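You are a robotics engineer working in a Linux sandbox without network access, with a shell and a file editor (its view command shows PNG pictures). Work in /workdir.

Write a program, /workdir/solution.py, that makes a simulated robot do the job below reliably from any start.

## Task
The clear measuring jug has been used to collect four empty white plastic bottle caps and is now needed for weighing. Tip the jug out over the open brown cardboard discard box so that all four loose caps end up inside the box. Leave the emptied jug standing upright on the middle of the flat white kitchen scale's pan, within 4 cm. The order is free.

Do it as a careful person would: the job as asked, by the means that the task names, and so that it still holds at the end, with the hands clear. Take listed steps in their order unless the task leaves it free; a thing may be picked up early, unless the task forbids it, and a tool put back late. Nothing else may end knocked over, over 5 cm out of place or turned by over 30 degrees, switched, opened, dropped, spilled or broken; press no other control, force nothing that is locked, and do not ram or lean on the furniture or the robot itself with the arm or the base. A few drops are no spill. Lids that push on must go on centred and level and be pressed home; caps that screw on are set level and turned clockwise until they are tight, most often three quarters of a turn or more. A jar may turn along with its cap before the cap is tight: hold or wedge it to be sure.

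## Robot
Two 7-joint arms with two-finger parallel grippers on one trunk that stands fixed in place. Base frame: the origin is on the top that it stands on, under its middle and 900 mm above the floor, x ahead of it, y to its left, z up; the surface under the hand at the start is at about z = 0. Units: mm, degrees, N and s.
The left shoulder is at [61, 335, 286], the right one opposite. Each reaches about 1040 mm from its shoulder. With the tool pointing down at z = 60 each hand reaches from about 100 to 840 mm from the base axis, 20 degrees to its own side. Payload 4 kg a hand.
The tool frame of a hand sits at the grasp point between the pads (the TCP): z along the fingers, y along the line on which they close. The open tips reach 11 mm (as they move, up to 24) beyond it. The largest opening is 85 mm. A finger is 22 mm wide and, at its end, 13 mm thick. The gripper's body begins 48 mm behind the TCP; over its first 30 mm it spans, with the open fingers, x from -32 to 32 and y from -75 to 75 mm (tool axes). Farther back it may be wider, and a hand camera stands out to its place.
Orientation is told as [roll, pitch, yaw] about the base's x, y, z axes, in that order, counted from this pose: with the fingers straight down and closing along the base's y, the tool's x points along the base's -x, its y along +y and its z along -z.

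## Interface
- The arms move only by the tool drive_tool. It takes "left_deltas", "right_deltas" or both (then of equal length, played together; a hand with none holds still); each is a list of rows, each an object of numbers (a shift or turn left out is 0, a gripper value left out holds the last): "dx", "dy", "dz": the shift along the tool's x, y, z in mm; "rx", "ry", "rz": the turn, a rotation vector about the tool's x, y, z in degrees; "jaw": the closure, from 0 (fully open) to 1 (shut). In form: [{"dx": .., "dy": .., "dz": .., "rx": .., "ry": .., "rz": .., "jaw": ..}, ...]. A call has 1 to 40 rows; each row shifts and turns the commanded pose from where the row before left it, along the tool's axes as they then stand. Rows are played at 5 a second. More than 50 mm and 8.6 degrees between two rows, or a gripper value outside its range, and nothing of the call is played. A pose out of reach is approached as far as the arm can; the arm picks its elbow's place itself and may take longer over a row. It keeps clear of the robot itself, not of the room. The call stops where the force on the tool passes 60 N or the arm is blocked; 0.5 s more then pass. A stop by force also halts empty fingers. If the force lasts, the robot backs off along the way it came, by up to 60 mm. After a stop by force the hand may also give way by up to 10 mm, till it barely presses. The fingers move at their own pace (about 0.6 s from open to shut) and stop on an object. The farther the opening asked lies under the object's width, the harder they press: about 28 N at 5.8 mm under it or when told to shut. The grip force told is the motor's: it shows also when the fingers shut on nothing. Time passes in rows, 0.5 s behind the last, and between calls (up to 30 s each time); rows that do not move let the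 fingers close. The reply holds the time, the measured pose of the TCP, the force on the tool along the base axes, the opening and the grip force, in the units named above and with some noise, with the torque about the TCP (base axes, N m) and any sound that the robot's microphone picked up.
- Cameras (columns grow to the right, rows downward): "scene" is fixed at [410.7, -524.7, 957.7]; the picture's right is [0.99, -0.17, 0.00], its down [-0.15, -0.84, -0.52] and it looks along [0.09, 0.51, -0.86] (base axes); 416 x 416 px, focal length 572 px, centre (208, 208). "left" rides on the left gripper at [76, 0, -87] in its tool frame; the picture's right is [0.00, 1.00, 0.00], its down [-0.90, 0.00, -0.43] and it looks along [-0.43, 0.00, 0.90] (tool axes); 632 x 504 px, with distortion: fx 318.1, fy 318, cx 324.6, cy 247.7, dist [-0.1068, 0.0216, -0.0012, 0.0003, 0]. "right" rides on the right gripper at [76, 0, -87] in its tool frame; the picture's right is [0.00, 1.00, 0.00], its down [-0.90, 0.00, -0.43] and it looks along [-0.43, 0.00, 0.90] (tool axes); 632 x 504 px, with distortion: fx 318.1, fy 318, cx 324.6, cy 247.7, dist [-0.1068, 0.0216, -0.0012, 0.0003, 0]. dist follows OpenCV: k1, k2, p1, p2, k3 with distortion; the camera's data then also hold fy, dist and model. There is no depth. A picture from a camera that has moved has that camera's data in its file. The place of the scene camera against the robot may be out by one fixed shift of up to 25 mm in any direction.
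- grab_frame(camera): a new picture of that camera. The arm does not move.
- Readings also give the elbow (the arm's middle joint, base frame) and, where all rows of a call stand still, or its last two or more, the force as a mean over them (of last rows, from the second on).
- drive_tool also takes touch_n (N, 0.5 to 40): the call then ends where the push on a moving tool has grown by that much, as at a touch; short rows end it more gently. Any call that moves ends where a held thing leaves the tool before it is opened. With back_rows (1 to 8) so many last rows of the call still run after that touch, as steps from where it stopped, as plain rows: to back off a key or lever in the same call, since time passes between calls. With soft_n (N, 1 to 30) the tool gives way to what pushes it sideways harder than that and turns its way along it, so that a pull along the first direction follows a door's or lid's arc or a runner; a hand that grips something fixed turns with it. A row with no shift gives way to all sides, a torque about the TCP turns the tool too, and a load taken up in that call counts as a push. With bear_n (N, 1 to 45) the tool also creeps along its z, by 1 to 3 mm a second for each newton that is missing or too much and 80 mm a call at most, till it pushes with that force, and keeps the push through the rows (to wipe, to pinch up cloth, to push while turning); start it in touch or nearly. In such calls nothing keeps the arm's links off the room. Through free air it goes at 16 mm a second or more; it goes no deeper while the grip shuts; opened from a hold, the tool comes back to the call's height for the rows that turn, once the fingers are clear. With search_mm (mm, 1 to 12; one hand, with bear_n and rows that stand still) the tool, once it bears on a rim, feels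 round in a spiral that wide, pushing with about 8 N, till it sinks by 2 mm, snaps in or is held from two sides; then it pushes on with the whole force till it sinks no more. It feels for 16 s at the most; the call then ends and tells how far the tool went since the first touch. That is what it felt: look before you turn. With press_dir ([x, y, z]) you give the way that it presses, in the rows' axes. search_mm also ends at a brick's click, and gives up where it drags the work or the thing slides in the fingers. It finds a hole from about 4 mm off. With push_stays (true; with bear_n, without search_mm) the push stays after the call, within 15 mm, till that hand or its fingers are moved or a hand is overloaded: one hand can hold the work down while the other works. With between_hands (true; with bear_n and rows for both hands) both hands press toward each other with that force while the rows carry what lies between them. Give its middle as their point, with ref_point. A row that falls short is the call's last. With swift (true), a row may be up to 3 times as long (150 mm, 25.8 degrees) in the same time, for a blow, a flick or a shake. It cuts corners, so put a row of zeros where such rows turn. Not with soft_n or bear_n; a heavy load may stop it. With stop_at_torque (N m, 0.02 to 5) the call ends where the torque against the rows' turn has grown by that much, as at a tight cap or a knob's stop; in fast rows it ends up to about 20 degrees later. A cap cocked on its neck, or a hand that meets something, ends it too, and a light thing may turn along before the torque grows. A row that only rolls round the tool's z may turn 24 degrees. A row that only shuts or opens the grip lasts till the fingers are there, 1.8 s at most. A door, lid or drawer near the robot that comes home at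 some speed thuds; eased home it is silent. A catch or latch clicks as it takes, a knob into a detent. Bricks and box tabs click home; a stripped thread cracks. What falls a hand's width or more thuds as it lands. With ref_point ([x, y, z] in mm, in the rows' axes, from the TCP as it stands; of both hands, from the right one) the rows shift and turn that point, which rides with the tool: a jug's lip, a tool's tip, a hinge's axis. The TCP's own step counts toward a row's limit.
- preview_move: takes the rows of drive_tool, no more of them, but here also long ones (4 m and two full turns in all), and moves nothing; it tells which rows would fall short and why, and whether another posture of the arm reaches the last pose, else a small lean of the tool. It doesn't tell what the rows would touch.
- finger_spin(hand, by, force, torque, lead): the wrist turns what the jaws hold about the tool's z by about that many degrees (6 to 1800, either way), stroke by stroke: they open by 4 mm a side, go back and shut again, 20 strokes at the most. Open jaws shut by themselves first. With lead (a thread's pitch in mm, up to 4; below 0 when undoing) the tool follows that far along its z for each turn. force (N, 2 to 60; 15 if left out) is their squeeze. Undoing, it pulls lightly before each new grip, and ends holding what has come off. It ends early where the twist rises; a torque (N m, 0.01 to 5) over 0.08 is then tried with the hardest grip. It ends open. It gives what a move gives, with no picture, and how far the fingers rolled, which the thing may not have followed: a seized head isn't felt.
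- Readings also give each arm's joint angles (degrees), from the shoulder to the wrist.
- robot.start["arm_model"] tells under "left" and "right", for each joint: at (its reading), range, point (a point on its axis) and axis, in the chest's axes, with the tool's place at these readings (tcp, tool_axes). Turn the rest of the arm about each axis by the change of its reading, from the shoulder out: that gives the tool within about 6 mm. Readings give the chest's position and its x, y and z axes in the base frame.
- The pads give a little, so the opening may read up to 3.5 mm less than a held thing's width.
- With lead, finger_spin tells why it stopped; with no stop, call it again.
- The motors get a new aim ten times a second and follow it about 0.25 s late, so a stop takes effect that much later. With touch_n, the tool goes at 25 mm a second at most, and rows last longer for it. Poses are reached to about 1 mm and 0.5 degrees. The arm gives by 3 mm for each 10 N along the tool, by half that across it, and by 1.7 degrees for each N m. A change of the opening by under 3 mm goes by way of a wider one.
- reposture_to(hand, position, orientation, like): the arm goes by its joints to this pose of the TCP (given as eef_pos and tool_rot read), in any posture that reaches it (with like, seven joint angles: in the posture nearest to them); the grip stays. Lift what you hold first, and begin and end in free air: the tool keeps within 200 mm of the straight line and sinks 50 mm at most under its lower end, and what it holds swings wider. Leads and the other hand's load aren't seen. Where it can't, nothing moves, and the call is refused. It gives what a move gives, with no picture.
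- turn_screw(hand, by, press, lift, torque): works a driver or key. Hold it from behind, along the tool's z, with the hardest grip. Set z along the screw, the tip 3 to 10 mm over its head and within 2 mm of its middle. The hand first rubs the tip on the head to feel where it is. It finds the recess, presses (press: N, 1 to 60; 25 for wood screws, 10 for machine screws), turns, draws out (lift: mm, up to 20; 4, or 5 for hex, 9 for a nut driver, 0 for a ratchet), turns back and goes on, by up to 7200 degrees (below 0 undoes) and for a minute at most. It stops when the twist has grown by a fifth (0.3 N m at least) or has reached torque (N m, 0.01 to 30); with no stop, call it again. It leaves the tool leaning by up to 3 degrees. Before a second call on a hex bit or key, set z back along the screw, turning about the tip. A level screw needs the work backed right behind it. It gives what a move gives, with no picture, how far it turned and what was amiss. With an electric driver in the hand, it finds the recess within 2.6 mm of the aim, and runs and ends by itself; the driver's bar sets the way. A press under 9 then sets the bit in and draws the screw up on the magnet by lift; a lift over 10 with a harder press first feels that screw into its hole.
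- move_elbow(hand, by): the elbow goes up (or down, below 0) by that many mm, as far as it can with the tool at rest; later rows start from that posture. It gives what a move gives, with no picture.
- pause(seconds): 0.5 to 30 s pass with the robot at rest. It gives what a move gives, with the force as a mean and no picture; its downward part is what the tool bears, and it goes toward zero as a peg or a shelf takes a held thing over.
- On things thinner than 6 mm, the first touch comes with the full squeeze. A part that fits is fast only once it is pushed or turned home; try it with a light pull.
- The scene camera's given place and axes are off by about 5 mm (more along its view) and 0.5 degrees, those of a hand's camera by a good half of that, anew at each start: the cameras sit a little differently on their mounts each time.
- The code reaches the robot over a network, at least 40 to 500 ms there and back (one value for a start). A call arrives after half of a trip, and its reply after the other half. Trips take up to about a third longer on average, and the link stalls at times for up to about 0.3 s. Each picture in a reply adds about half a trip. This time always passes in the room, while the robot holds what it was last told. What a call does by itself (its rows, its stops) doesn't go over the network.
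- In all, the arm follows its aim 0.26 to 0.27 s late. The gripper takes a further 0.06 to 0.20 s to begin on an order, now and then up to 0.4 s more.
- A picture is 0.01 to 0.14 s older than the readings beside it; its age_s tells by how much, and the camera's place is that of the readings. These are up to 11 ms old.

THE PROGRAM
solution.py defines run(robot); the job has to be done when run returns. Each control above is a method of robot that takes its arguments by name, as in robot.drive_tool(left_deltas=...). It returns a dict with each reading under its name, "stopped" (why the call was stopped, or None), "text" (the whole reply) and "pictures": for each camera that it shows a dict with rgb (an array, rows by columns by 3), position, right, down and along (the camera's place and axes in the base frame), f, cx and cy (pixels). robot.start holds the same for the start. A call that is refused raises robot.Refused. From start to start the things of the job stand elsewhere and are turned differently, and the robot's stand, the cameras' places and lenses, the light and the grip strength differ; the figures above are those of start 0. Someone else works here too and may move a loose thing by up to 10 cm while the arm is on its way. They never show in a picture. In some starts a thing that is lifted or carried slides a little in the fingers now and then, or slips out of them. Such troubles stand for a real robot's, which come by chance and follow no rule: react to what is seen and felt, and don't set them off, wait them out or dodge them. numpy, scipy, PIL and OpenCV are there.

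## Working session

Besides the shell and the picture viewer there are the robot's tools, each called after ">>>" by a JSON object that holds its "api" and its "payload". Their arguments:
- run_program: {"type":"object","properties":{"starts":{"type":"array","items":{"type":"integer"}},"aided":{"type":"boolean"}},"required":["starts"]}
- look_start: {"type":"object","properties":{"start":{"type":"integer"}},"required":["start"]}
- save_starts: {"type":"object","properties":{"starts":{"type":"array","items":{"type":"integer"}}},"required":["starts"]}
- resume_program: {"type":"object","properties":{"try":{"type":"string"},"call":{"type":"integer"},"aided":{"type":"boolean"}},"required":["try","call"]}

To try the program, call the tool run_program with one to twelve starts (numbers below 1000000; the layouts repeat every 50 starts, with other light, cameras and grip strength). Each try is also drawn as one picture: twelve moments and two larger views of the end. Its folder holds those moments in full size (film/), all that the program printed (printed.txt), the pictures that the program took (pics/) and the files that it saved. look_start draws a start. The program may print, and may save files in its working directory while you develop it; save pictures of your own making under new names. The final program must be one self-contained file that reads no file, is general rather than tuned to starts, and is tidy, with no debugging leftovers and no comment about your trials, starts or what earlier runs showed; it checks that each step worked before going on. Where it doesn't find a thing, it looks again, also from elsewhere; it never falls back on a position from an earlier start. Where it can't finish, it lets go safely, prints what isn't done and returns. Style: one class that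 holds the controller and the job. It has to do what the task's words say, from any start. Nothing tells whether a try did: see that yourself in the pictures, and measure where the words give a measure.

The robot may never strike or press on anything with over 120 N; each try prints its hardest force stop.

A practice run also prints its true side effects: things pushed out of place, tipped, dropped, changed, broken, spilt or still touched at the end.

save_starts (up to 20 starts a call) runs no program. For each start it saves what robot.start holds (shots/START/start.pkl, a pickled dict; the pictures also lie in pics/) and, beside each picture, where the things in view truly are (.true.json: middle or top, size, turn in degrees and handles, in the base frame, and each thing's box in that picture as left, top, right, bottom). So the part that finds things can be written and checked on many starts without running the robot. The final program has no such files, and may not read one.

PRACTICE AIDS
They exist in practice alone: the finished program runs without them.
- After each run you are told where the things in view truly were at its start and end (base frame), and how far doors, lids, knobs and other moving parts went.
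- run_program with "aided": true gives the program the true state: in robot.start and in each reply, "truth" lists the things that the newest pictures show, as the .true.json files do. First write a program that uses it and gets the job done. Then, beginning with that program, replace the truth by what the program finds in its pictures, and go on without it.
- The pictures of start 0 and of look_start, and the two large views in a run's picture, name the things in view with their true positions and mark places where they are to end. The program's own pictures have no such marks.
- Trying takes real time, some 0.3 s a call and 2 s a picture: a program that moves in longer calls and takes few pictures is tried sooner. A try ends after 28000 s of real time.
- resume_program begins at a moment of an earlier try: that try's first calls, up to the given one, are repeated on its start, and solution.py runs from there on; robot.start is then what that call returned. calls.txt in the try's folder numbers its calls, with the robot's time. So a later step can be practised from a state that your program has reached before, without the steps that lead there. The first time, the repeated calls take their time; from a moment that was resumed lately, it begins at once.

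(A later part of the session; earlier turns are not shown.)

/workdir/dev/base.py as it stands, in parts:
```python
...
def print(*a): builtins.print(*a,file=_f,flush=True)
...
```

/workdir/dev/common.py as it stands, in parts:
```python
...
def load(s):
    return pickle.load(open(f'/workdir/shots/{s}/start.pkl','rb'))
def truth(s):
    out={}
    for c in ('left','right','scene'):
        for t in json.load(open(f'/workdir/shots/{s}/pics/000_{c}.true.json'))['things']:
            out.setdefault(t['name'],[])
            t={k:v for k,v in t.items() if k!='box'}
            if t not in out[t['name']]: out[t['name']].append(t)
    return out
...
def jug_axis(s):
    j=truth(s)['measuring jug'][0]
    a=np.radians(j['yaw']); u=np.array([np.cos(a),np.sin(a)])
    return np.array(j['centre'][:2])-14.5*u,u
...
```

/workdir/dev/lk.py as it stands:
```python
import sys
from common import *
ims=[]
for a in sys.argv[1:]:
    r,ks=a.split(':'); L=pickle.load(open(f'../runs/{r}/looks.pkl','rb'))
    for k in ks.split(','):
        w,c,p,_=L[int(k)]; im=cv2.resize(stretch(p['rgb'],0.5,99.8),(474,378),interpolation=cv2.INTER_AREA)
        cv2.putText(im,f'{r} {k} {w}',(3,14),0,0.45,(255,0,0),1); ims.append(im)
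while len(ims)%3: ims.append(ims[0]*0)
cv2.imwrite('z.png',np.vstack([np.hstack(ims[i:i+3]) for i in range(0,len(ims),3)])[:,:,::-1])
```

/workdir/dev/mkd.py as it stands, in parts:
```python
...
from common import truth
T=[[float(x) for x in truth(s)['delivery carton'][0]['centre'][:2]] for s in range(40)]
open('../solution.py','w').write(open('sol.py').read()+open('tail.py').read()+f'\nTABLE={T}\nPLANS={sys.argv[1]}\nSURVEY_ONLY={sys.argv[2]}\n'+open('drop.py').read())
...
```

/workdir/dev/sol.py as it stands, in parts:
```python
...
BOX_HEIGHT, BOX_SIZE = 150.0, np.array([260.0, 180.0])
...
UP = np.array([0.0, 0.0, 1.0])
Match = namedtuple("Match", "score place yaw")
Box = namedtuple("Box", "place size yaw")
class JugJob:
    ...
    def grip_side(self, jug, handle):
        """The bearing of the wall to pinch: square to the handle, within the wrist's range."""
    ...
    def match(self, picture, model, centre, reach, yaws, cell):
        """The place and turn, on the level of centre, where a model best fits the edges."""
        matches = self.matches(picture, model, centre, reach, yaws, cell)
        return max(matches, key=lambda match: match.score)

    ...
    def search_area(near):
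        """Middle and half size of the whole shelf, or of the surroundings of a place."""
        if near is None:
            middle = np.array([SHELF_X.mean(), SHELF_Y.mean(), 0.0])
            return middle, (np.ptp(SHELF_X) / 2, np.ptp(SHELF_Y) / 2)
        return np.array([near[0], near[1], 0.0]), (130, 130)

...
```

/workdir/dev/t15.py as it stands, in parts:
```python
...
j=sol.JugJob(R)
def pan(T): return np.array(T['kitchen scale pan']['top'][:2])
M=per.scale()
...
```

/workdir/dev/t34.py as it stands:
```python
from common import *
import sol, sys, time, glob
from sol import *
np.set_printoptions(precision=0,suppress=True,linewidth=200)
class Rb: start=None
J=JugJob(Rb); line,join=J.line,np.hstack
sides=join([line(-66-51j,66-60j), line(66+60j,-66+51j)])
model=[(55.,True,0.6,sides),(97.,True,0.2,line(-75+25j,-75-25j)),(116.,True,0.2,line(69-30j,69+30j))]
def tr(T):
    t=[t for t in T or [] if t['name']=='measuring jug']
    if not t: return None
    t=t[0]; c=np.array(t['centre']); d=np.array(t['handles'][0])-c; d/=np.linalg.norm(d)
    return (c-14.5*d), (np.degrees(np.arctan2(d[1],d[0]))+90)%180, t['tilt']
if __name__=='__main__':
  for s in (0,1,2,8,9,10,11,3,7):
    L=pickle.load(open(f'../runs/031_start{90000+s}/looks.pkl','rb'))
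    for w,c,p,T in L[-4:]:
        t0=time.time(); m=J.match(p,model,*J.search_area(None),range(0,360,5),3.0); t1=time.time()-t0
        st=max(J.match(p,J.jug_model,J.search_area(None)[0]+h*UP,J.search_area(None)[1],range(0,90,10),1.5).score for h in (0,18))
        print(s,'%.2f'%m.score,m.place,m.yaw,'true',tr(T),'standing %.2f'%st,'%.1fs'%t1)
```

```bash
cd /workdir/dev; sed -n '/DROP/,$p' ../runs/039_start91029/trace.txt | grep -v "scale_model\|jug_model\|see_box\|rep:find_jug" | awk '!/look/ || !seen[$4$5$6]++' | head -44 | cut -c1-215; for d in 91030 91032; do echo == $d; sed -n '/DROP/,$p' ../runs/039_start$d/trace.txt | sed -n '/rep:stand_up/,$p' | grep -v "scale_model\|see_box" | head -34 | cut -c1-120; done
```

```text
DROP
play<pick_up r t 35.2 [510, 4, 304] Fz 0.2 w 0.1 17.0 q [35, 33, 0, 62, -2, 82, 130] el 639
grip r t 38.5 [510, 4, 304] Fz 0.0 w 51.2 0.0 q [35, 33, 0, 62, -2, 82, 130] el 639
play<withdraw r t 39.3 [510, 4, 304] Fz 0.5 w 51.2 0.2 q [35, 33, 0, 62, -2, 82, 130] el 639
 look 6 left ([517.0, -79.0, 60.0], [[441.0, -85.0, 84.0]], 86)
rep:find_fallen<work r t 61.9 [420, -30, 430] Fz 0.3 w 51.2 0.1 q [37, 22, -4, 56, 2, 102, 139] el 674
    see_fallen [526.6 -78.9   0. ]
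play<confirm_fallen r t 64.4 [546, -74, 318] Fz 0.9 w 51.2 0.0 q [27, 33, -2, 58, 1, 88, 153] el 639 the right forearm leant on something, up to 63 N hardest press of base, trunk or arm so far: 62 N stopped in row 6
play<withdraw r t 65.3 [545, -73, 319] Fz -0.3 w 51.2 0.1 q [27, 33, -2, 58, 1, 88, 152] el 639 hardest press of base, trunk or arm so far: 62 N
rep:find_fallen<work r t 86.9 [420, -30, 430] Fz 0.7 w 51.2 0.0 q [37, 23, -4, 55, 2, 102, 139] el 673 hardest press of base, trunk or arm so far: 62 N
    see_fallen [526.5 -73.5   0. ]
play<confirm_fallen r t 89.4 [546, -68, 318] Fz 0.5 w 51.2 0.0 q [27, 34, -2, 58, 1, 88, 152] el 634 the right forearm leant on something, up to 67 N hardest press of base, trunk or arm so far: 66 N stopped in row 6
play<withdraw r t 90.3 [545, -68, 317] Fz 0.4 w 51.2 0.2 q [27, 34, -2, 58, 1, 88, 152] el 634 the right forearm leant on something, up to 8 N hardest press of base, trunk or arm so far: 66 N
rep:find_fallen<work r t 110.8 [420, -30, 430] Fz 0.8 w 51.2 0.1 q [38, 22, -4, 56, 2, 102, 139] el 676 hardest press of base, trunk or arm so far: 66 N
    see_fallen [526.7 -78.4   0. ]
play<confirm_fallen r t 114.1 [530, -70, 322] Fz 0.3 w 51.2 0.1 q [28, 32, -2, 60, 1, 88, 152] el 644 the right forearm leant on something, up to 65 N hardest press of base, trunk or arm so far: 66 N stopped in row 
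play<withdraw r t 115.0 [530, -70, 322] Fz 1.6 w 51.2 0.1 q [28, 32, -2, 60, 1, 88, 152] el 645 hardest press of base, trunk or arm so far: 66 N
rep:find_fallen<work r t 135.8 [421, -30, 430] Fz -0.1 w 51.2 0.1 q [37, 23, -4, 55, 1, 102, 139] el 675 hardest press of base, trunk or arm so far: 66 N
    see_fallen [527.  -73.1   0. ]
play<confirm_fallen r t 138.2 [548, -68, 318] Fz 0.2 w 51.2 0.1 q [27, 34, -2, 58, 1, 88, 152] el 634 the right forearm leant on something, up to 56 N hardest press of base, trunk or arm so far: 66 N
    fallen_model 0.68 [534.5 -79.1   0. ] 273.0
play<confirm_fallen r t 142.6 [537, -104, 304] Fz 0.7 w 49.1 0.2 q [35, 31, 17, 66, -9, 85, 74] el 643 the right forearm leant on something, up to 49 N hardest press of base, trunk or arm so far: 66 N
    fallen_model 0.59 [539.  -35.6   0. ] 267.0
play<turn_fallen r t 144.7 [522, -12, 174] Fz 19.3 w 85.0 0.3 q [44, 39, 17, 77, -11, 63, 64] el 610 hardest press of base, trunk or arm so far: 66 N
play<turn_fallen r t 145.9 [523, -12, 171] Fz 0.9 w 85.0 0.0 q [45, 38, 17, 78, -10, 61, 64] el 616 hardest press of base, trunk or arm so far: 66 N stopped in row 3 (right hand): the force on the tool changed by as
play<withdraw r t 147.4 [523, -9, 304] Fz -1.9 w 83.6 0.1 q [44, 34, 18, 60, -9, 84, 63] el 634 hardest press of base, trunk or arm so far: 66 N
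rep:find_fallen<work r t 171.7 [420, -30, 430] Fz -0.5 w 85.0 0.0 q [37, 23, -4, 56, 2, 102, 139] el 672 hardest press of base, trunk or arm so far: 66 N
    see_fallen [525.9 -74.5   0. ]
play<confirm_fallen r t 174.4 [547, -66, 318] Fz 0.3 w 85.0 0.1 q [27, 34, -3, 57, 2, 88, 152] el 633 the right forearm leant on something, up to 61 N hardest press of base, trunk or arm so far: 66 N stopped in row 
play<withdraw r t 175.3 [546, -66, 318] Fz 1.0 w 85.0 0.1 q [27, 34, -3, 57, 2, 88, 152] el 633 hardest press of base, trunk or arm so far: 66 N
rep:find_fallen<work r t 196.1 [421, -30, 430] Fz -0.2 w 85.0 0.2 q [37, 23, -4, 55, 2, 102, 139] el 674 hardest press of base, trunk or arm so far: 66 N
    see_fallen [526.4 -71.4   0. ]
play<confirm_fallen r t 198.3 [546, -68, 314] Fz -0.1 w 85.0 0.0 q [28, 34, -1, 58, 1, 87, 152] el 637 the right forearm leant on something, up to 44 N hardest press of base, trunk or arm so far: 66 N
    fallen_model 0.69 [535.4 -80.4   0. ] 270.0
play<confirm_fallen r t 202.6 [523, -88, 309] Fz 5.4 w 81.0 0.0 q [38, 29, 18, 68, -7, 82, 73] el 650 the right forearm leant on something, up to 44 N hardest press of base, trunk or arm so far: 66 N
    fallen_model 0.62 [536.9 -44.4   0. ] 268.0
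play<turn_fallen r t 204.3 [523, -84, 283] Fz -1.0 w 85.2 0.0 q [40, 28, 18, 74, -6, 75, 67] el 657 hardest press of base, trunk or arm so far: 66 N stopped in row 3 (right hand): the force on the tool passed its li
play<withdraw r t 205.1 [522, -84, 304] Fz -0.7 w 85.2 0.0 q [39, 29, 18, 70, -7, 80, 67] el 655 hardest press of base, trunk or arm so far: 66 N
rep:find_fallen<work r t 229.9 [420, -30, 430] Fz -1.0 w 85.2 0.1 q [37, 23, -4, 56, 2, 102, 139] el 675 hardest press of base, trunk or arm so far: 66 N
    see_fallen [526.3 -74.7   0. ]
play<confirm_fallen r t 232.4 [544, -70, 317] Fz 0.7 w 85.2 0.0 q [27, 34, -2, 58, 1, 88, 152] el 636 the right forearm leant on something, up to 68 N hardest press of base, trunk or arm so far: 67 N stopped in row 
play<withdraw r t 233.3 [544, -70, 317] Fz -0.2 w 85.2 0.2 q [27, 34, -2, 58, 1, 88, 152] el 636 the right forearm leant on something, up to 12 N hardest press of base, trunk or arm so far: 67 N
== 91030
rep:stand_up<work r t 97.9 [344, 39, 308] Fz 0.3 w 85.2 0.0 q [94, 17, 15, 108, 54, 61, -22] el 689
play<stand_up r t 107.4 [400, 37, 112] Fz -0.3 w 85.2 0.0 q [90, 42, 22, 118, 78, 35, -58] el 594
grip r t 109.7 [402, 38, 120] Fz 14.5 w 29.3 31.8 q [92, 43, 23, 118, 79, 37, -62] el 589
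play<stand_up r t 113.6 [398, 37, 167] Fz -2.5 w 4.3 9.1 q [35, 35, -22, 88, 16, 60, 28] el 633
play<stand_up r t 116.9 [398, 36, 126] Fz -0.2 w 3.7 9.1 q [36, 37, -20, 93, 18, 52, 25] el 621 stopped in row 13 (right
grip r t 118.5 [398, 36, 126] Fz 0.1 w 51.3 0.1 q [36, 37, -20, 93, 18, 51, 25] el 623
play<stand_up r t 120.9 [393, 37, 347] Fz 1.0 w 51.3 0.1 q [35, 26, -23, 68, 13, 86, 31] el 665
rep:stand_up<work r t 127.3 [420, -30, 430] Fz 0.2 w 51.3 0.0 q [38, 23, -4, 55, 1, 102, 139] el 675
rep:find_jug<find_jug r t 128.3 [420, -30, 430] Fz -0.5 w 51.3 0.0 q [38, 23, -4, 55, 1, 102, 139] el 674
 look 15 right ([349.0, 50.0, 73.0], [[308.0, 119.0, 80.0]], 0)
    jug_model 0.57 [356.5  35.    0. ] 60.0
    jug_model 0.54 [355.   33.5  18. ] 60.0
rep:find_jug<find_jug r t 133.1 [400, 71, 400] Fz -0.5 w 51.3 0.1 q [47, 31, -5, 47, 3, 102, 129] el 645
 look 16 right ([349.0, 50.0, 73.0], [[308.0, 119.0, 80.0]], 0)
    jug_model 0.59 [356.5  36.5   0. ] 60.0
    jug_model 0.54 [353.5  38.   18. ] 60.0
rep:find_jug<find_jug r t 138.4 [420, -200, 430] Fz 0.5 w 51.3 0.0 q [17, 10, -3, 73, 0, 97, 160] el 702
 look 17 right ([349.0, 50.0, 73.0], [[308.0, 119.0, 80.0]], 0)
    jug_model 0.70 [359.5  35.    0. ] 50.0
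    jug_model 0.55 [356.5  29.   18. ] 50.0
rep:find_jug<find_jug r t 143.9 [330, -29, 400] Fz -1.1 w 51.3 0.0 q [35, 13, -17, 75, 4, 92, 128] el 694
 look 18 right ([349.0, 50.0, 73.0], [[308.0, 119.0, 80.0]], 0)
    jug_model 0.68 [358.  35.   0.] 70.0
    jug_model 0.60 [350.5  33.5  18. ] 60.0
play<withdraw r t 147.8 [330, -29, 400] Fz -1.6 w 51.3 0.1 q [35, 13, -17, 75, 4, 92, 128] el 694
 look 19 left ([349.0, 50.0, 73.0], [[308.0, 119.0, 80.0]], 0)
rep:find_jug<find_jug r t 150.3 [420, -30, 430] Fz 0.1 w 51.3 0.1 q [37, 22, -5, 56, 2, 102, 139] el 675
 look 20 right ([349.0, 50.0, 73.0], [[308.0, 119.0, 80.0]], 0)
    jug_model 0.55 [358.  35.   0.] 60.0
    jug_model 0.54 [356.5  33.5  18. ] 60.0
rep:find_jug<find_jug r t 154.9 [400, 71, 400] Fz 0.0 w 51.3 0.1 q [47, 31, -7, 47, 4, 102, 128] el 641
 look 21 right ([349.0, 50.0, 73.0], [[308.0, 119.0, 80.0]], 0)
    jug_model 0.61 [358.   36.5   0. ] 70.0
    jug_model 0.53 [353.5  38.   18. ] 60.0
== 91032
rep:stand_up<work r t 98.4 [447, 24, 308] Fz 0.5 w 84.5 0.0 q [78, 16, 15, 110, 61, 44, -12] el 692
play<stand_up r t 107.7 [500, 28, 113] Fz -0.2 w 84.5 0.0 q [75, 43, 22, 117, 106, 26, -68] el 595
grip r t 109.6 [503, 29, 120] Fz 8.7 w 28.7 28.7 q [76, 43, 22, 117, 106, 29, -70] el 592
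play<stand_up r t 113.7 [500, 26, 168] Fz -2.1 w 4.5 18.3 q [25, 43, -27, 74, 22, 66, 40] el 597
play<stand_up r t 116.7 [500, 27, 129] Fz -1.5 w 4.5 18.6 q [26, 46, -27, 77, 24, 60, 37] el 583 stopped in row 12 (righ
grip r t 117.9 [500, 26, 129] Fz 0.1 w 50.5 0.1 q [26, 45, -27, 78, 24, 60, 37] el 583
play<stand_up r t 119.9 [495, 25, 348] Fz -0.6 w 50.5 0.0 q [28, 36, -29, 52, 19, 93, 44] el 626
rep:stand_up<work r t 125.4 [420, -30, 430] Fz 0.3 w 50.5 0.2 q [37, 23, -5, 55, 2, 102, 139] el 675
rep:find_jug<find_jug r t 126.2 [420, -30, 430] Fz 0.6 w 50.5 0.0 q [37, 23, -5, 55, 2, 102, 139] el 673
 look 15 right ([453.0, 12.0, 73.0], [[420.0, -61.0, 80.0]], 0)
    jug_model 0.55 [737.5 176.    0. ] 20.0
    jug_model 0.60 [ 730.  -215.5   18. ] 70.0
rep:find_jug<find_jug r t 130.2 [400, 70, 400] Fz -1.1 w 50.5 0.0 q [47, 31, -6, 47, 4, 102, 129] el 645
 look 16 right ([453.0, 12.0, 73.0], [[420.0, -61.0, 80.0]], 0)
    jug_model 0.62 [461.5  24.5   0. ] 60.0
    jug_model 0.56 [455.5  24.5  18. ] 70.0
rep:find_jug<find_jug r t 135.5 [420, -200, 430] Fz 0.3 w 50.5 0.1 q [18, 10, -2, 73, 0, 97, 160] el 700
 look 17 right ([453.0, 12.0, 73.0], [[420.0, -61.0, 80.0]], 0)
    jug_model 0.61 [458.5  24.5   0. ] 40.0
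    jug_model 0.55 [452.5  17.   18. ] 40.0
rep:find_jug<find_jug r t 139.9 [330, -30, 400] Fz 0.3 w 50.5 0.1 q [36, 13, -16, 75, 4, 92, 129] el 696
 look 18 right ([453.0, 12.0, 73.0], [[420.0, -61.0, 80.0]], 0)
    jug_model 0.57 [ 577.  -299.5    0. ] 50.0
    jug_model 0.64 [452.5  21.5  18. ] 70.0
play<withdraw r t 143.1 [330, -30, 400] Fz -0.8 w 50.5 0.1 q [36, 13, -16, 75, 4, 92, 129] el 696
 look 19 left ([453.0, 12.0, 73.0], [[420.0, -61.0, 80.0]], 0)
rep:find_jug<find_jug r t 145.0 [420, -30, 430] Fz -0.6 w 50.5 0.1 q [37, 23, -4, 55, 2, 102, 139] el 673
 look 20 right ([453.0, 12.0, 73.0], [[420.0, -61.0, 80.0]], 0)
    jug_model 0.60 [737.5 176.    0. ] 30.0
    jug_model 0.59 [724.  168.5  18. ] 30.0
rep:find_jug<find_jug r t 148.8 [400, 70, 400] Fz 0.4 w 50.5 0.0 q [47, 32, -6, 47, 3, 102, 129] el 647
 look 21 right ([453.0, 12.0, 73.0], [[420.0, -61.0, 80.0]], 0)
    jug_model 0.61 [461.5  24.5   0. ] 70.0
    jug_model 0.57 [455.5  24.5  18. ] 70.0
```

View /workdir/runs/039_start91029/film.png

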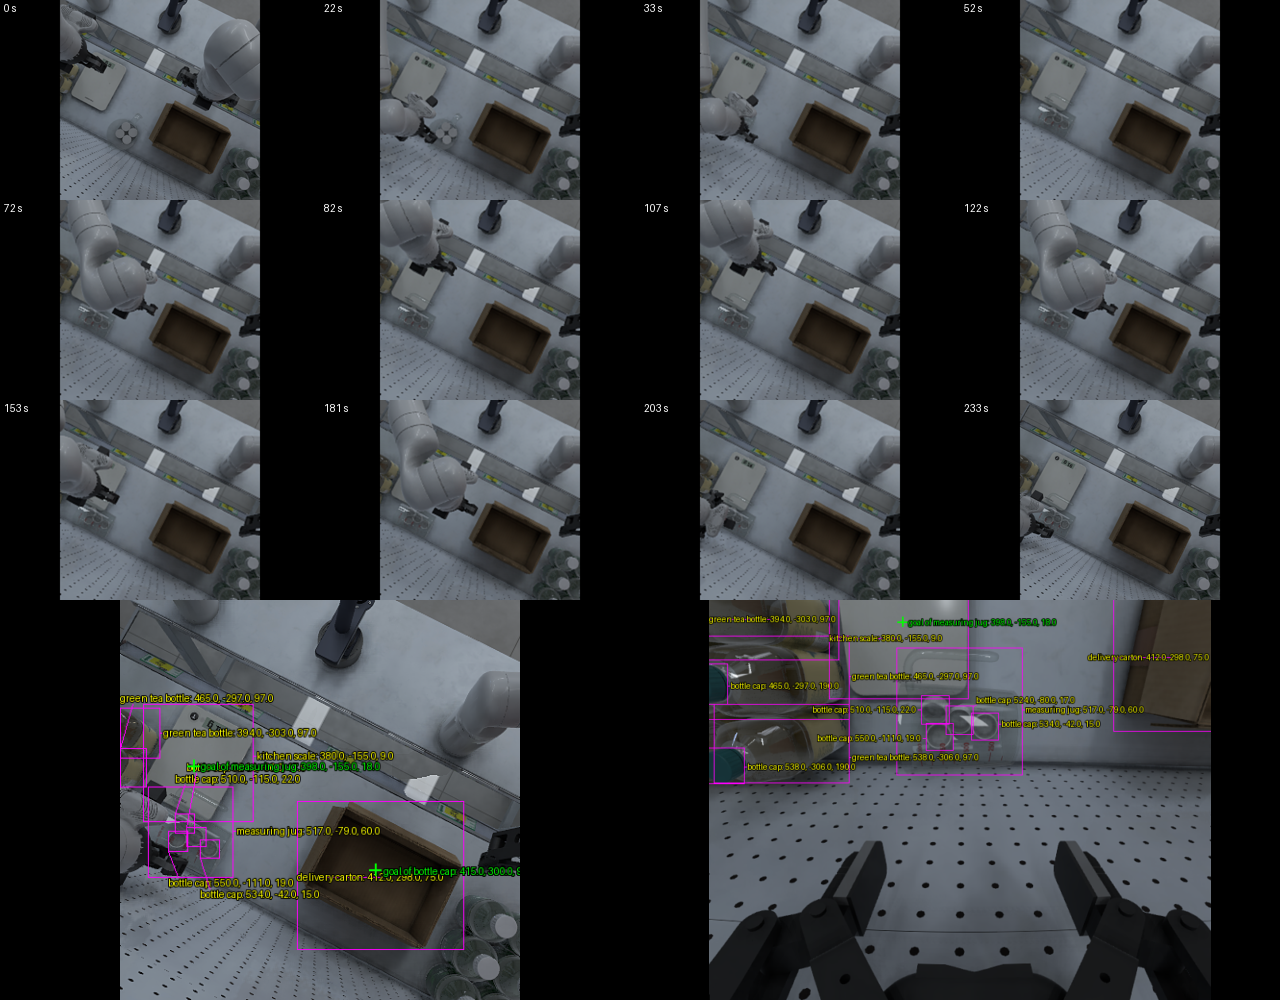

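```bash
cd /workdir/dev; ls ../shots | wc -l; cat > t41.py <<'EOF'
from t34 import *
import os
rows=[]
for s in sorted(int(x) for x in os.listdir('../shots')):
    try:
        T=truth(s); ax,u=jug_axis(s); pan=np.array([v for k,v in T.items() if k=='kitchen scale pan'][0][0].get('top') or [v for k,v in T.items() if k=='kitchen scale pan'][0][0]['centre'])
    except Exception as e: print(s,repr(e)); continue
    b=T['delivery carton'][0]
    J.scale=Match(1,pan,0); J.box=Box(np.array([*b['centre'][:2],0.]),BOX_SIZE,b['yaw']); J.failed_sides=[]
    h=np.degrees(np.arctan2(u[1],u[0])); side=J.grip_side(np.array([*ax,0.]),h)
    rows.append((ax[0]-pan[0],ax[0]-pan[0]+77*np.cos(np.radians(side)),s,h,side,b['centre'][0]-pan[0]))
for r in sorted(rows)[-12:]: print(np.array(r))
print(len(rows), max(r[1] for r in rows), max(r[5] for r in rows))
EOF
python t41.py | tail -30
```

```text
80
[  74.   81. 1135. -175.  -85.   23.]
[ 78.  71.  16.  -6. -95. -17.]
[ 78.  71. 916.  -6. -95. -17.]
[  79.   98.   27. -159.  -75.   14.]
[  79.   98.  927. -159.  -75.   14.]
[  81.  101.   37. -156.  -75.   27.]
[  81.  101.  637. -156.  -75.   27.]
[ 97.  97.  32.   1. -90.  10.]
[  97.   97. 1332.    1.  -90.   10.]
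[ 123.  137.    0. -171.  -80.  -79.]
[ 123.  137.  500. -171.  -80.  -79.]
[ 126.  113.   29.  167. -100.   14.]
80 136.69239061898315 65.0
```

```bash
cd /workdir/dev; cat > t42.py <<'EOF'
from t34 import *
arc=J.arc
caps,foot=J.jug_model[0][3],J.jug_model[1][3]
rim=arc(60)
M={'jug':J.jug_model,'rim':[(145.,True,1.,rim)],'rim+foot':[(145.,True,1.,rim),(1.,True,1.,foot)],
   'rim+base':[(145.,True,1.,rim),(4.,True,1.,arc(49))],
   'rim+mid':[(145.,True,.8,rim),(1.,True,.6,foot),(4.,True,.6,arc(49))],
   'all':[(145.,True,.7,rim),(1.,True,.7,foot),(20.5,True,.6,caps)]}
def stand(T):
    t=[t for t in T or [] if t['name']=='measuring jug']
    if not t or t[0]['tilt']>2 or t[0]['centre'][2]>75: return None
    t=t[0]; c=np.array(t['centre']); d=(np.array(t['handles'][0])-c)*[1,1,0]; d/=np.linalg.norm(d)
    return (c-14.5*d)*[1,1,0]
if __name__=='__main__':
  for d in ('039_start91030','039_start91032'):
    L=pickle.load(open(f'../runs/{d}/looks.pkl','rb')); seen={}
    for i,(w,c,p,T) in enumerate(L):
        if i<15 or c!='right' or stand(T) is None: continue
        key=(w,tuple(np.round(np.array(p['position'])/30)))
        if key in seen: continue
        seen[key]=1; ax=stand(T); row=[]
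        for k,m in M.items():
            ys=range(0,90,10) if k in('jug','all') else [0]
            a=J.match(p,m,ax,(9,9),ys,1.5); g=J.match(p,m,*J.search_area(None),ys,1.5)
            row.append('%s %.2f %s'%(k,a.score,'ok  ' if np.linalg.norm(g.place-ax)<12 else '%.2f'%g.score))
        print(d[-2:],i,w[:12],' | '.join(row))
EOF
python t42.py; python lk.py 039_start91030:15,17,24 039_start91032:15,16,24
```

```text
30 15 find_jug<fin jug 0.50 ok   | rim 0.74 ok   | rim+foot 1.29 ok   | rim+base 0.82 0.90 | rim+mid 0.69 0.74 | all 0.89 ok  
30 16 find_jug<fin jug 0.58 ok   | rim 0.48 0.51 | rim+foot 0.98 ok   | rim+base 0.72 ok   | rim+mid 0.57 ok   | all 0.74 ok  
30 17 find_jug<fin jug 0.61 ok   | rim 0.30 0.41 | rim+foot 0.59 ok   | rim+base 0.63 ok   | rim+mid 0.58 ok   | all 0.44 0.51
30 18 find_jug<fin jug 0.61 ok   | rim 0.52 ok   | rim+foot 1.06 ok   | rim+base 0.91 ok   | rim+mid 0.72 ok   | all 0.82 ok  
30 24 find_fallen< jug 0.52 ok   | rim 0.73 ok   | rim+foot 1.28 ok   | rim+base 0.82 0.88 | rim+mid 0.66 0.73 | all 0.90 ok  
30 25 find_fallen< jug 0.58 ok   | rim 0.50 0.52 | rim+foot 1.02 ok   | rim+base 0.73 ok   | rim+mid 0.56 0.54 | all 0.77 ok  
30 26 confirm_fall jug 0.52 ok   | rim 0.65 ok   | rim+foot 1.20 ok   | rim+base 0.72 ok   | rim+mid 0.63 ok   | all 0.84 ok  
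30 39 find_handle< jug 0.46 0.60 | rim 0.69 ok   | rim+foot 1.08 ok   | rim+base 0.71 0.80 | rim+mid 0.61 0.67 | all 0.79 ok  
30 46 confirm_fall jug 0.61 ok   | rim 0.55 ok   | rim+foot 1.02 ok   | rim+base 0.82 ok   | rim+mid 0.71 ok   | all 0.81 ok  
32 15 find_jug<fin jug 0.30 0.55 | rim 0.40 0.45 | rim+foot 0.59 ok   | rim+base 0.77 0.82 | rim+mid 0.54 0.62 | all 0.46 0.48
32 16 find_jug<fin jug 0.54 ok   | rim 0.35 0.46 | rim+foot 0.77 ok   | rim+base 0.63 0.77 | rim+mid 0.58 0.59 | all 0.62 ok  
32 17 find_jug<fin jug 0.51 ok   | rim 0.27 0.47 | rim+foot 0.61 ok   | rim+base 0.74 ok   | rim+mid 0.64 ok   | all 0.49 ok  
32 18 find_jug<fin jug 0.47 0.57 | rim 0.31 0.42 | rim+foot 0.62 ok   | rim+base 0.64 0.90 | rim+mid 0.55 0.70 | all 0.53 ok  
32 24 find_fallen< jug 0.32 0.57 | rim 0.41 0.47 | rim+foot 0.62 ok   | rim+base 0.79 0.83 | rim+mid 0.56 0.62 | all 0.48 0.50
32 25 confirm_fall jug 0.46 0.53 | rim 0.60 ok   | rim+foot 1.08 ok   | rim+base 0.75 ok   | rim+mid 0.77 ok   | all 0.71 ok  
```

View /workdir/dev/z.png

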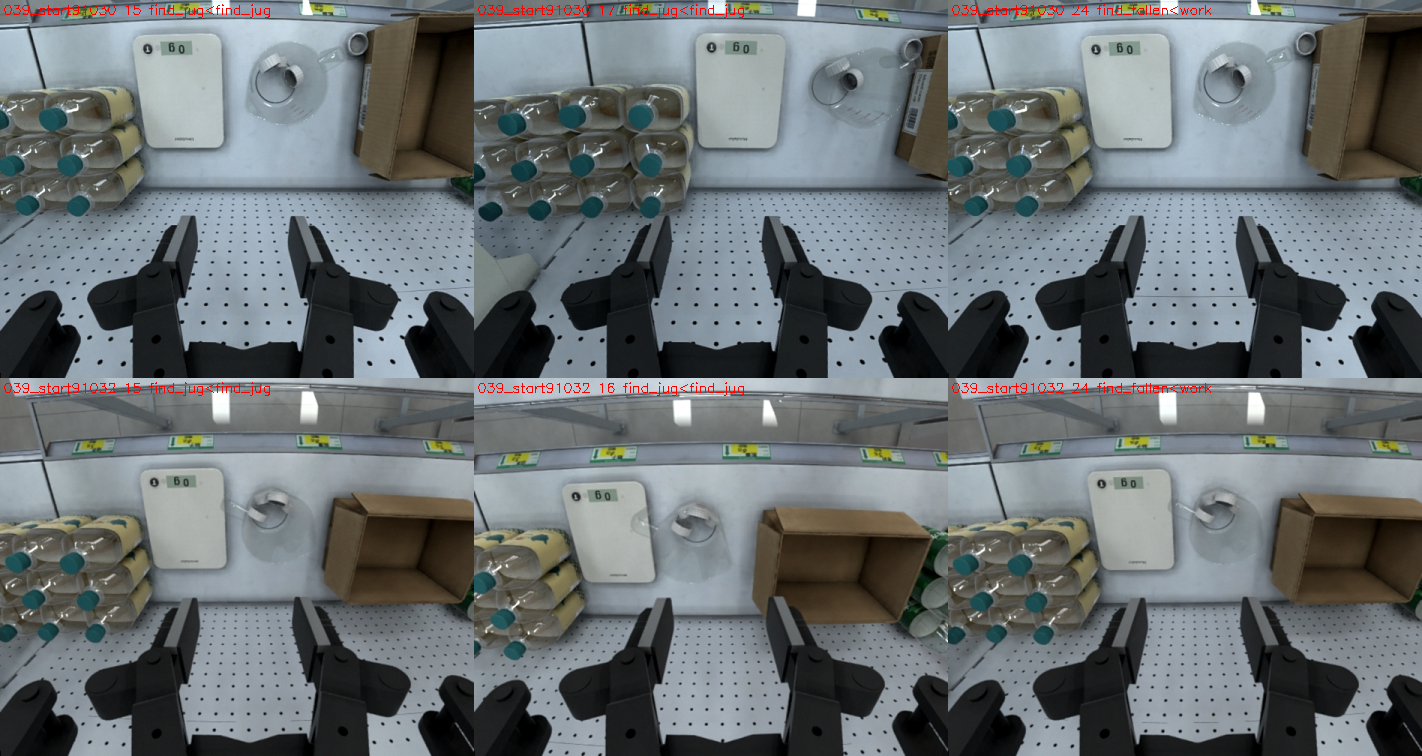

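```bash
cd /workdir/dev; cat > t43.py <<'EOF'
from t42 import *
from multiprocessing import Pool
import collections
bare=M['rim+foot']
def job(d):
    try: L=pickle.load(open(d+'/looks.pkl','rb'))
    except Exception: return []
    out=[]; seen={}; pan=None
    for i,(w,c,p,T) in enumerate(L):
        if c!='right' or not T: continue
        w=w.split('<')[0]
        if w not in('find_jug','find_handle','pick_up','confirm_fallen','put_on_scale'): continue
        t=[t for t in T if t['name']=='measuring jug']
        if not t: continue
        t=t[0]; key=(w,tuple(np.round(np.array(p['position'])/40)),tuple(t['centre']))
        if key in seen: continue
        seen[key]=1
        c=np.array(t['centre']); dd=(np.array(t['handles'][0])-c)*[1,1,0]; ax=(c-14.5*dd/np.linalg.norm(dd))*[1,1,0]
        standing=t['tilt']<2 and c[2]<93
        if not standing and t['tilt']<30: continue
        h=18. if standing and c[2]>85 else 0.
        centre,reach=J.search_area(None if w=='find_jug' else ax)
        ms=[J.match(p,bare,centre+z*UP,reach,[0],1.5) for z in (0.,18.)]
        js=[J.match(p,J.jug_model,centre+z*UP,reach,range(0,90,10),1.5) for z in (0.,18.)]
        n=sum(x['name']=='bottle cap' and np.linalg.norm((np.array(x['centre'])-ax)[:2])<45 and x['centre'][2]<100 for x in T)
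        out.append((d[-14:],i,w,standing,n,[(m.score,np.linalg.norm((m.place-ax)[:2])) for m in ms],[(m.score,np.linalg.norm((m.place-ax)[:2])) for m in js],int(h>0),p['position'][2]))
    return out
if __name__=='__main__':
    R=sum(Pool(8).map(job,sorted(glob.glob('../runs/03[16789]_*'))),[])
    pickle.dump(R,open('t43.pkl','wb'))
EOF
nproc; time python t43.py; cat > t44.py <<'EOF'
import pickle, numpy as np, collections
R=pickle.load(open('t43.pkl','rb')); G=collections.defaultdict(list)
for d,i,w,st,n,ms,js,h,z in R:
    if w=='pick_up': w+='_low' if z<240 else '_high'
    if st:
        G[w,'stand','caps' if n else 'empty'].append((ms[h][0],ms[h][1],js[h][0],js[h][1]))
    else: G[w,'lying',''].append((max(m[0] for m in ms),0,max(m[0] for m in js),0))
for k,v in sorted(G.items()):
    v=np.array(v); q=lambda a:' '.join('%.2f'%x for x in np.percentile(a,[0,10,50,90,100]))
    print(k,len(v),'\n    bare',q(v[:,0]),'err',q(v[:,1]),'\n    jug ',q(v[:,2]),'err',q(v[:,3]))
EOF
python t44.py
```

```text
2
('confirm_fallen', 'lying', '') 84 
    bare 0.31 0.34 0.39 0.47 0.59 err 0.00 0.00 0.00 0.00 0.00 
    jug  0.35 0.37 0.41 0.46 0.57 err 0.00 0.00 0.00 0.00 0.00
('confirm_fallen', 'stand', 'caps') 3 
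    bare 0.98 0.99 1.04 1.10 1.11 err 0.00 0.67 3.35 3.35 3.35 
    jug  0.50 0.51 0.56 0.65 0.68 err 0.00 0.67 3.35 4.06 4.24
('find_handle', 'stand', 'caps') 87 
    bare 0.40 0.53 0.73 0.94 1.26 err 0.00 0.90 3.35 5.64 7.50 
    jug  0.48 0.98 1.07 1.16 1.19 err 0.00 1.50 3.35 5.72 7.65
('find_handle', 'stand', 'empty') 28 
    bare 1.16 1.32 1.49 1.73 1.77 err 0.00 0.00 3.18 4.57 6.36 
    jug  0.78 0.96 1.02 1.09 1.11 err 0.00 1.05 3.00 4.74 5.41
('find_jug', 'lying', '') 256 
    bare 0.45 0.49 0.54 0.61 0.75 err 0.00 0.00 0.00 0.00 0.00 
    jug  0.47 0.49 0.52 0.56 0.61 err 0.00 0.00 0.00 0.00 0.00
('find_jug', 'stand', 'caps') 56 
    bare 0.45 0.52 0.62 0.88 1.32 err 1.04 1.95 5.16 355.16 432.78 
    jug  0.55 0.65 0.97 1.07 1.17 err 0.86 1.49 3.25 5.50 345.50
('find_jug', 'stand', 'empty') 18 
    bare 0.77 1.12 1.42 1.62 1.69 err 1.28 2.04 4.04 5.33 6.21 
    jug  0.74 0.93 0.99 1.02 1.04 err 0.36 1.73 4.04 4.88 5.54
('pick_up_high', 'stand', 'caps') 43 
    bare 0.26 0.31 0.38 0.44 0.70 err 4.24 15.98 89.91 139.71 169.21 
    jug  0.75 0.87 0.98 1.06 1.09 err 0.00 1.50 3.00 4.50 6.18
('pick_up_high', 'stand', 'empty') 14 
    bare 0.88 0.93 1.03 1.14 1.16 err 0.00 0.45 3.00 4.50 4.74 
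    jug  0.93 0.96 1.00 1.07 1.10 err 0.00 0.45 3.00 4.59 4.74
('pick_up_low', 'stand', 'caps') 43 
    bare 0.24 0.27 0.29 0.36 0.57 err 3.35 49.83 86.97 117.27 132.79 
    jug  0.67 0.77 0.93 1.05 1.10 err 0.00 1.50 3.00 4.24 6.00
('pick_up_low', 'stand', 'empty') 14 
    bare 0.54 0.73 0.92 0.97 1.01 err 0.00 1.50 3.18 4.59 4.74 
    jug  0.60 0.79 0.96 1.00 1.03 err 0.00 1.50 3.18 4.59 4.74
('put_on_scale', 'stand', 'empty') 20 
    bare 0.89 0.98 1.04 1.23 1.24 err 0.00 1.50 3.35 5.49 8.08 
    jug  0.92 0.95 0.98 1.01 1.03 err 0.00 1.50 3.35 5.49 6.71
real	5m58.467s
user	10m26.984s
sys	0m58.808s
```

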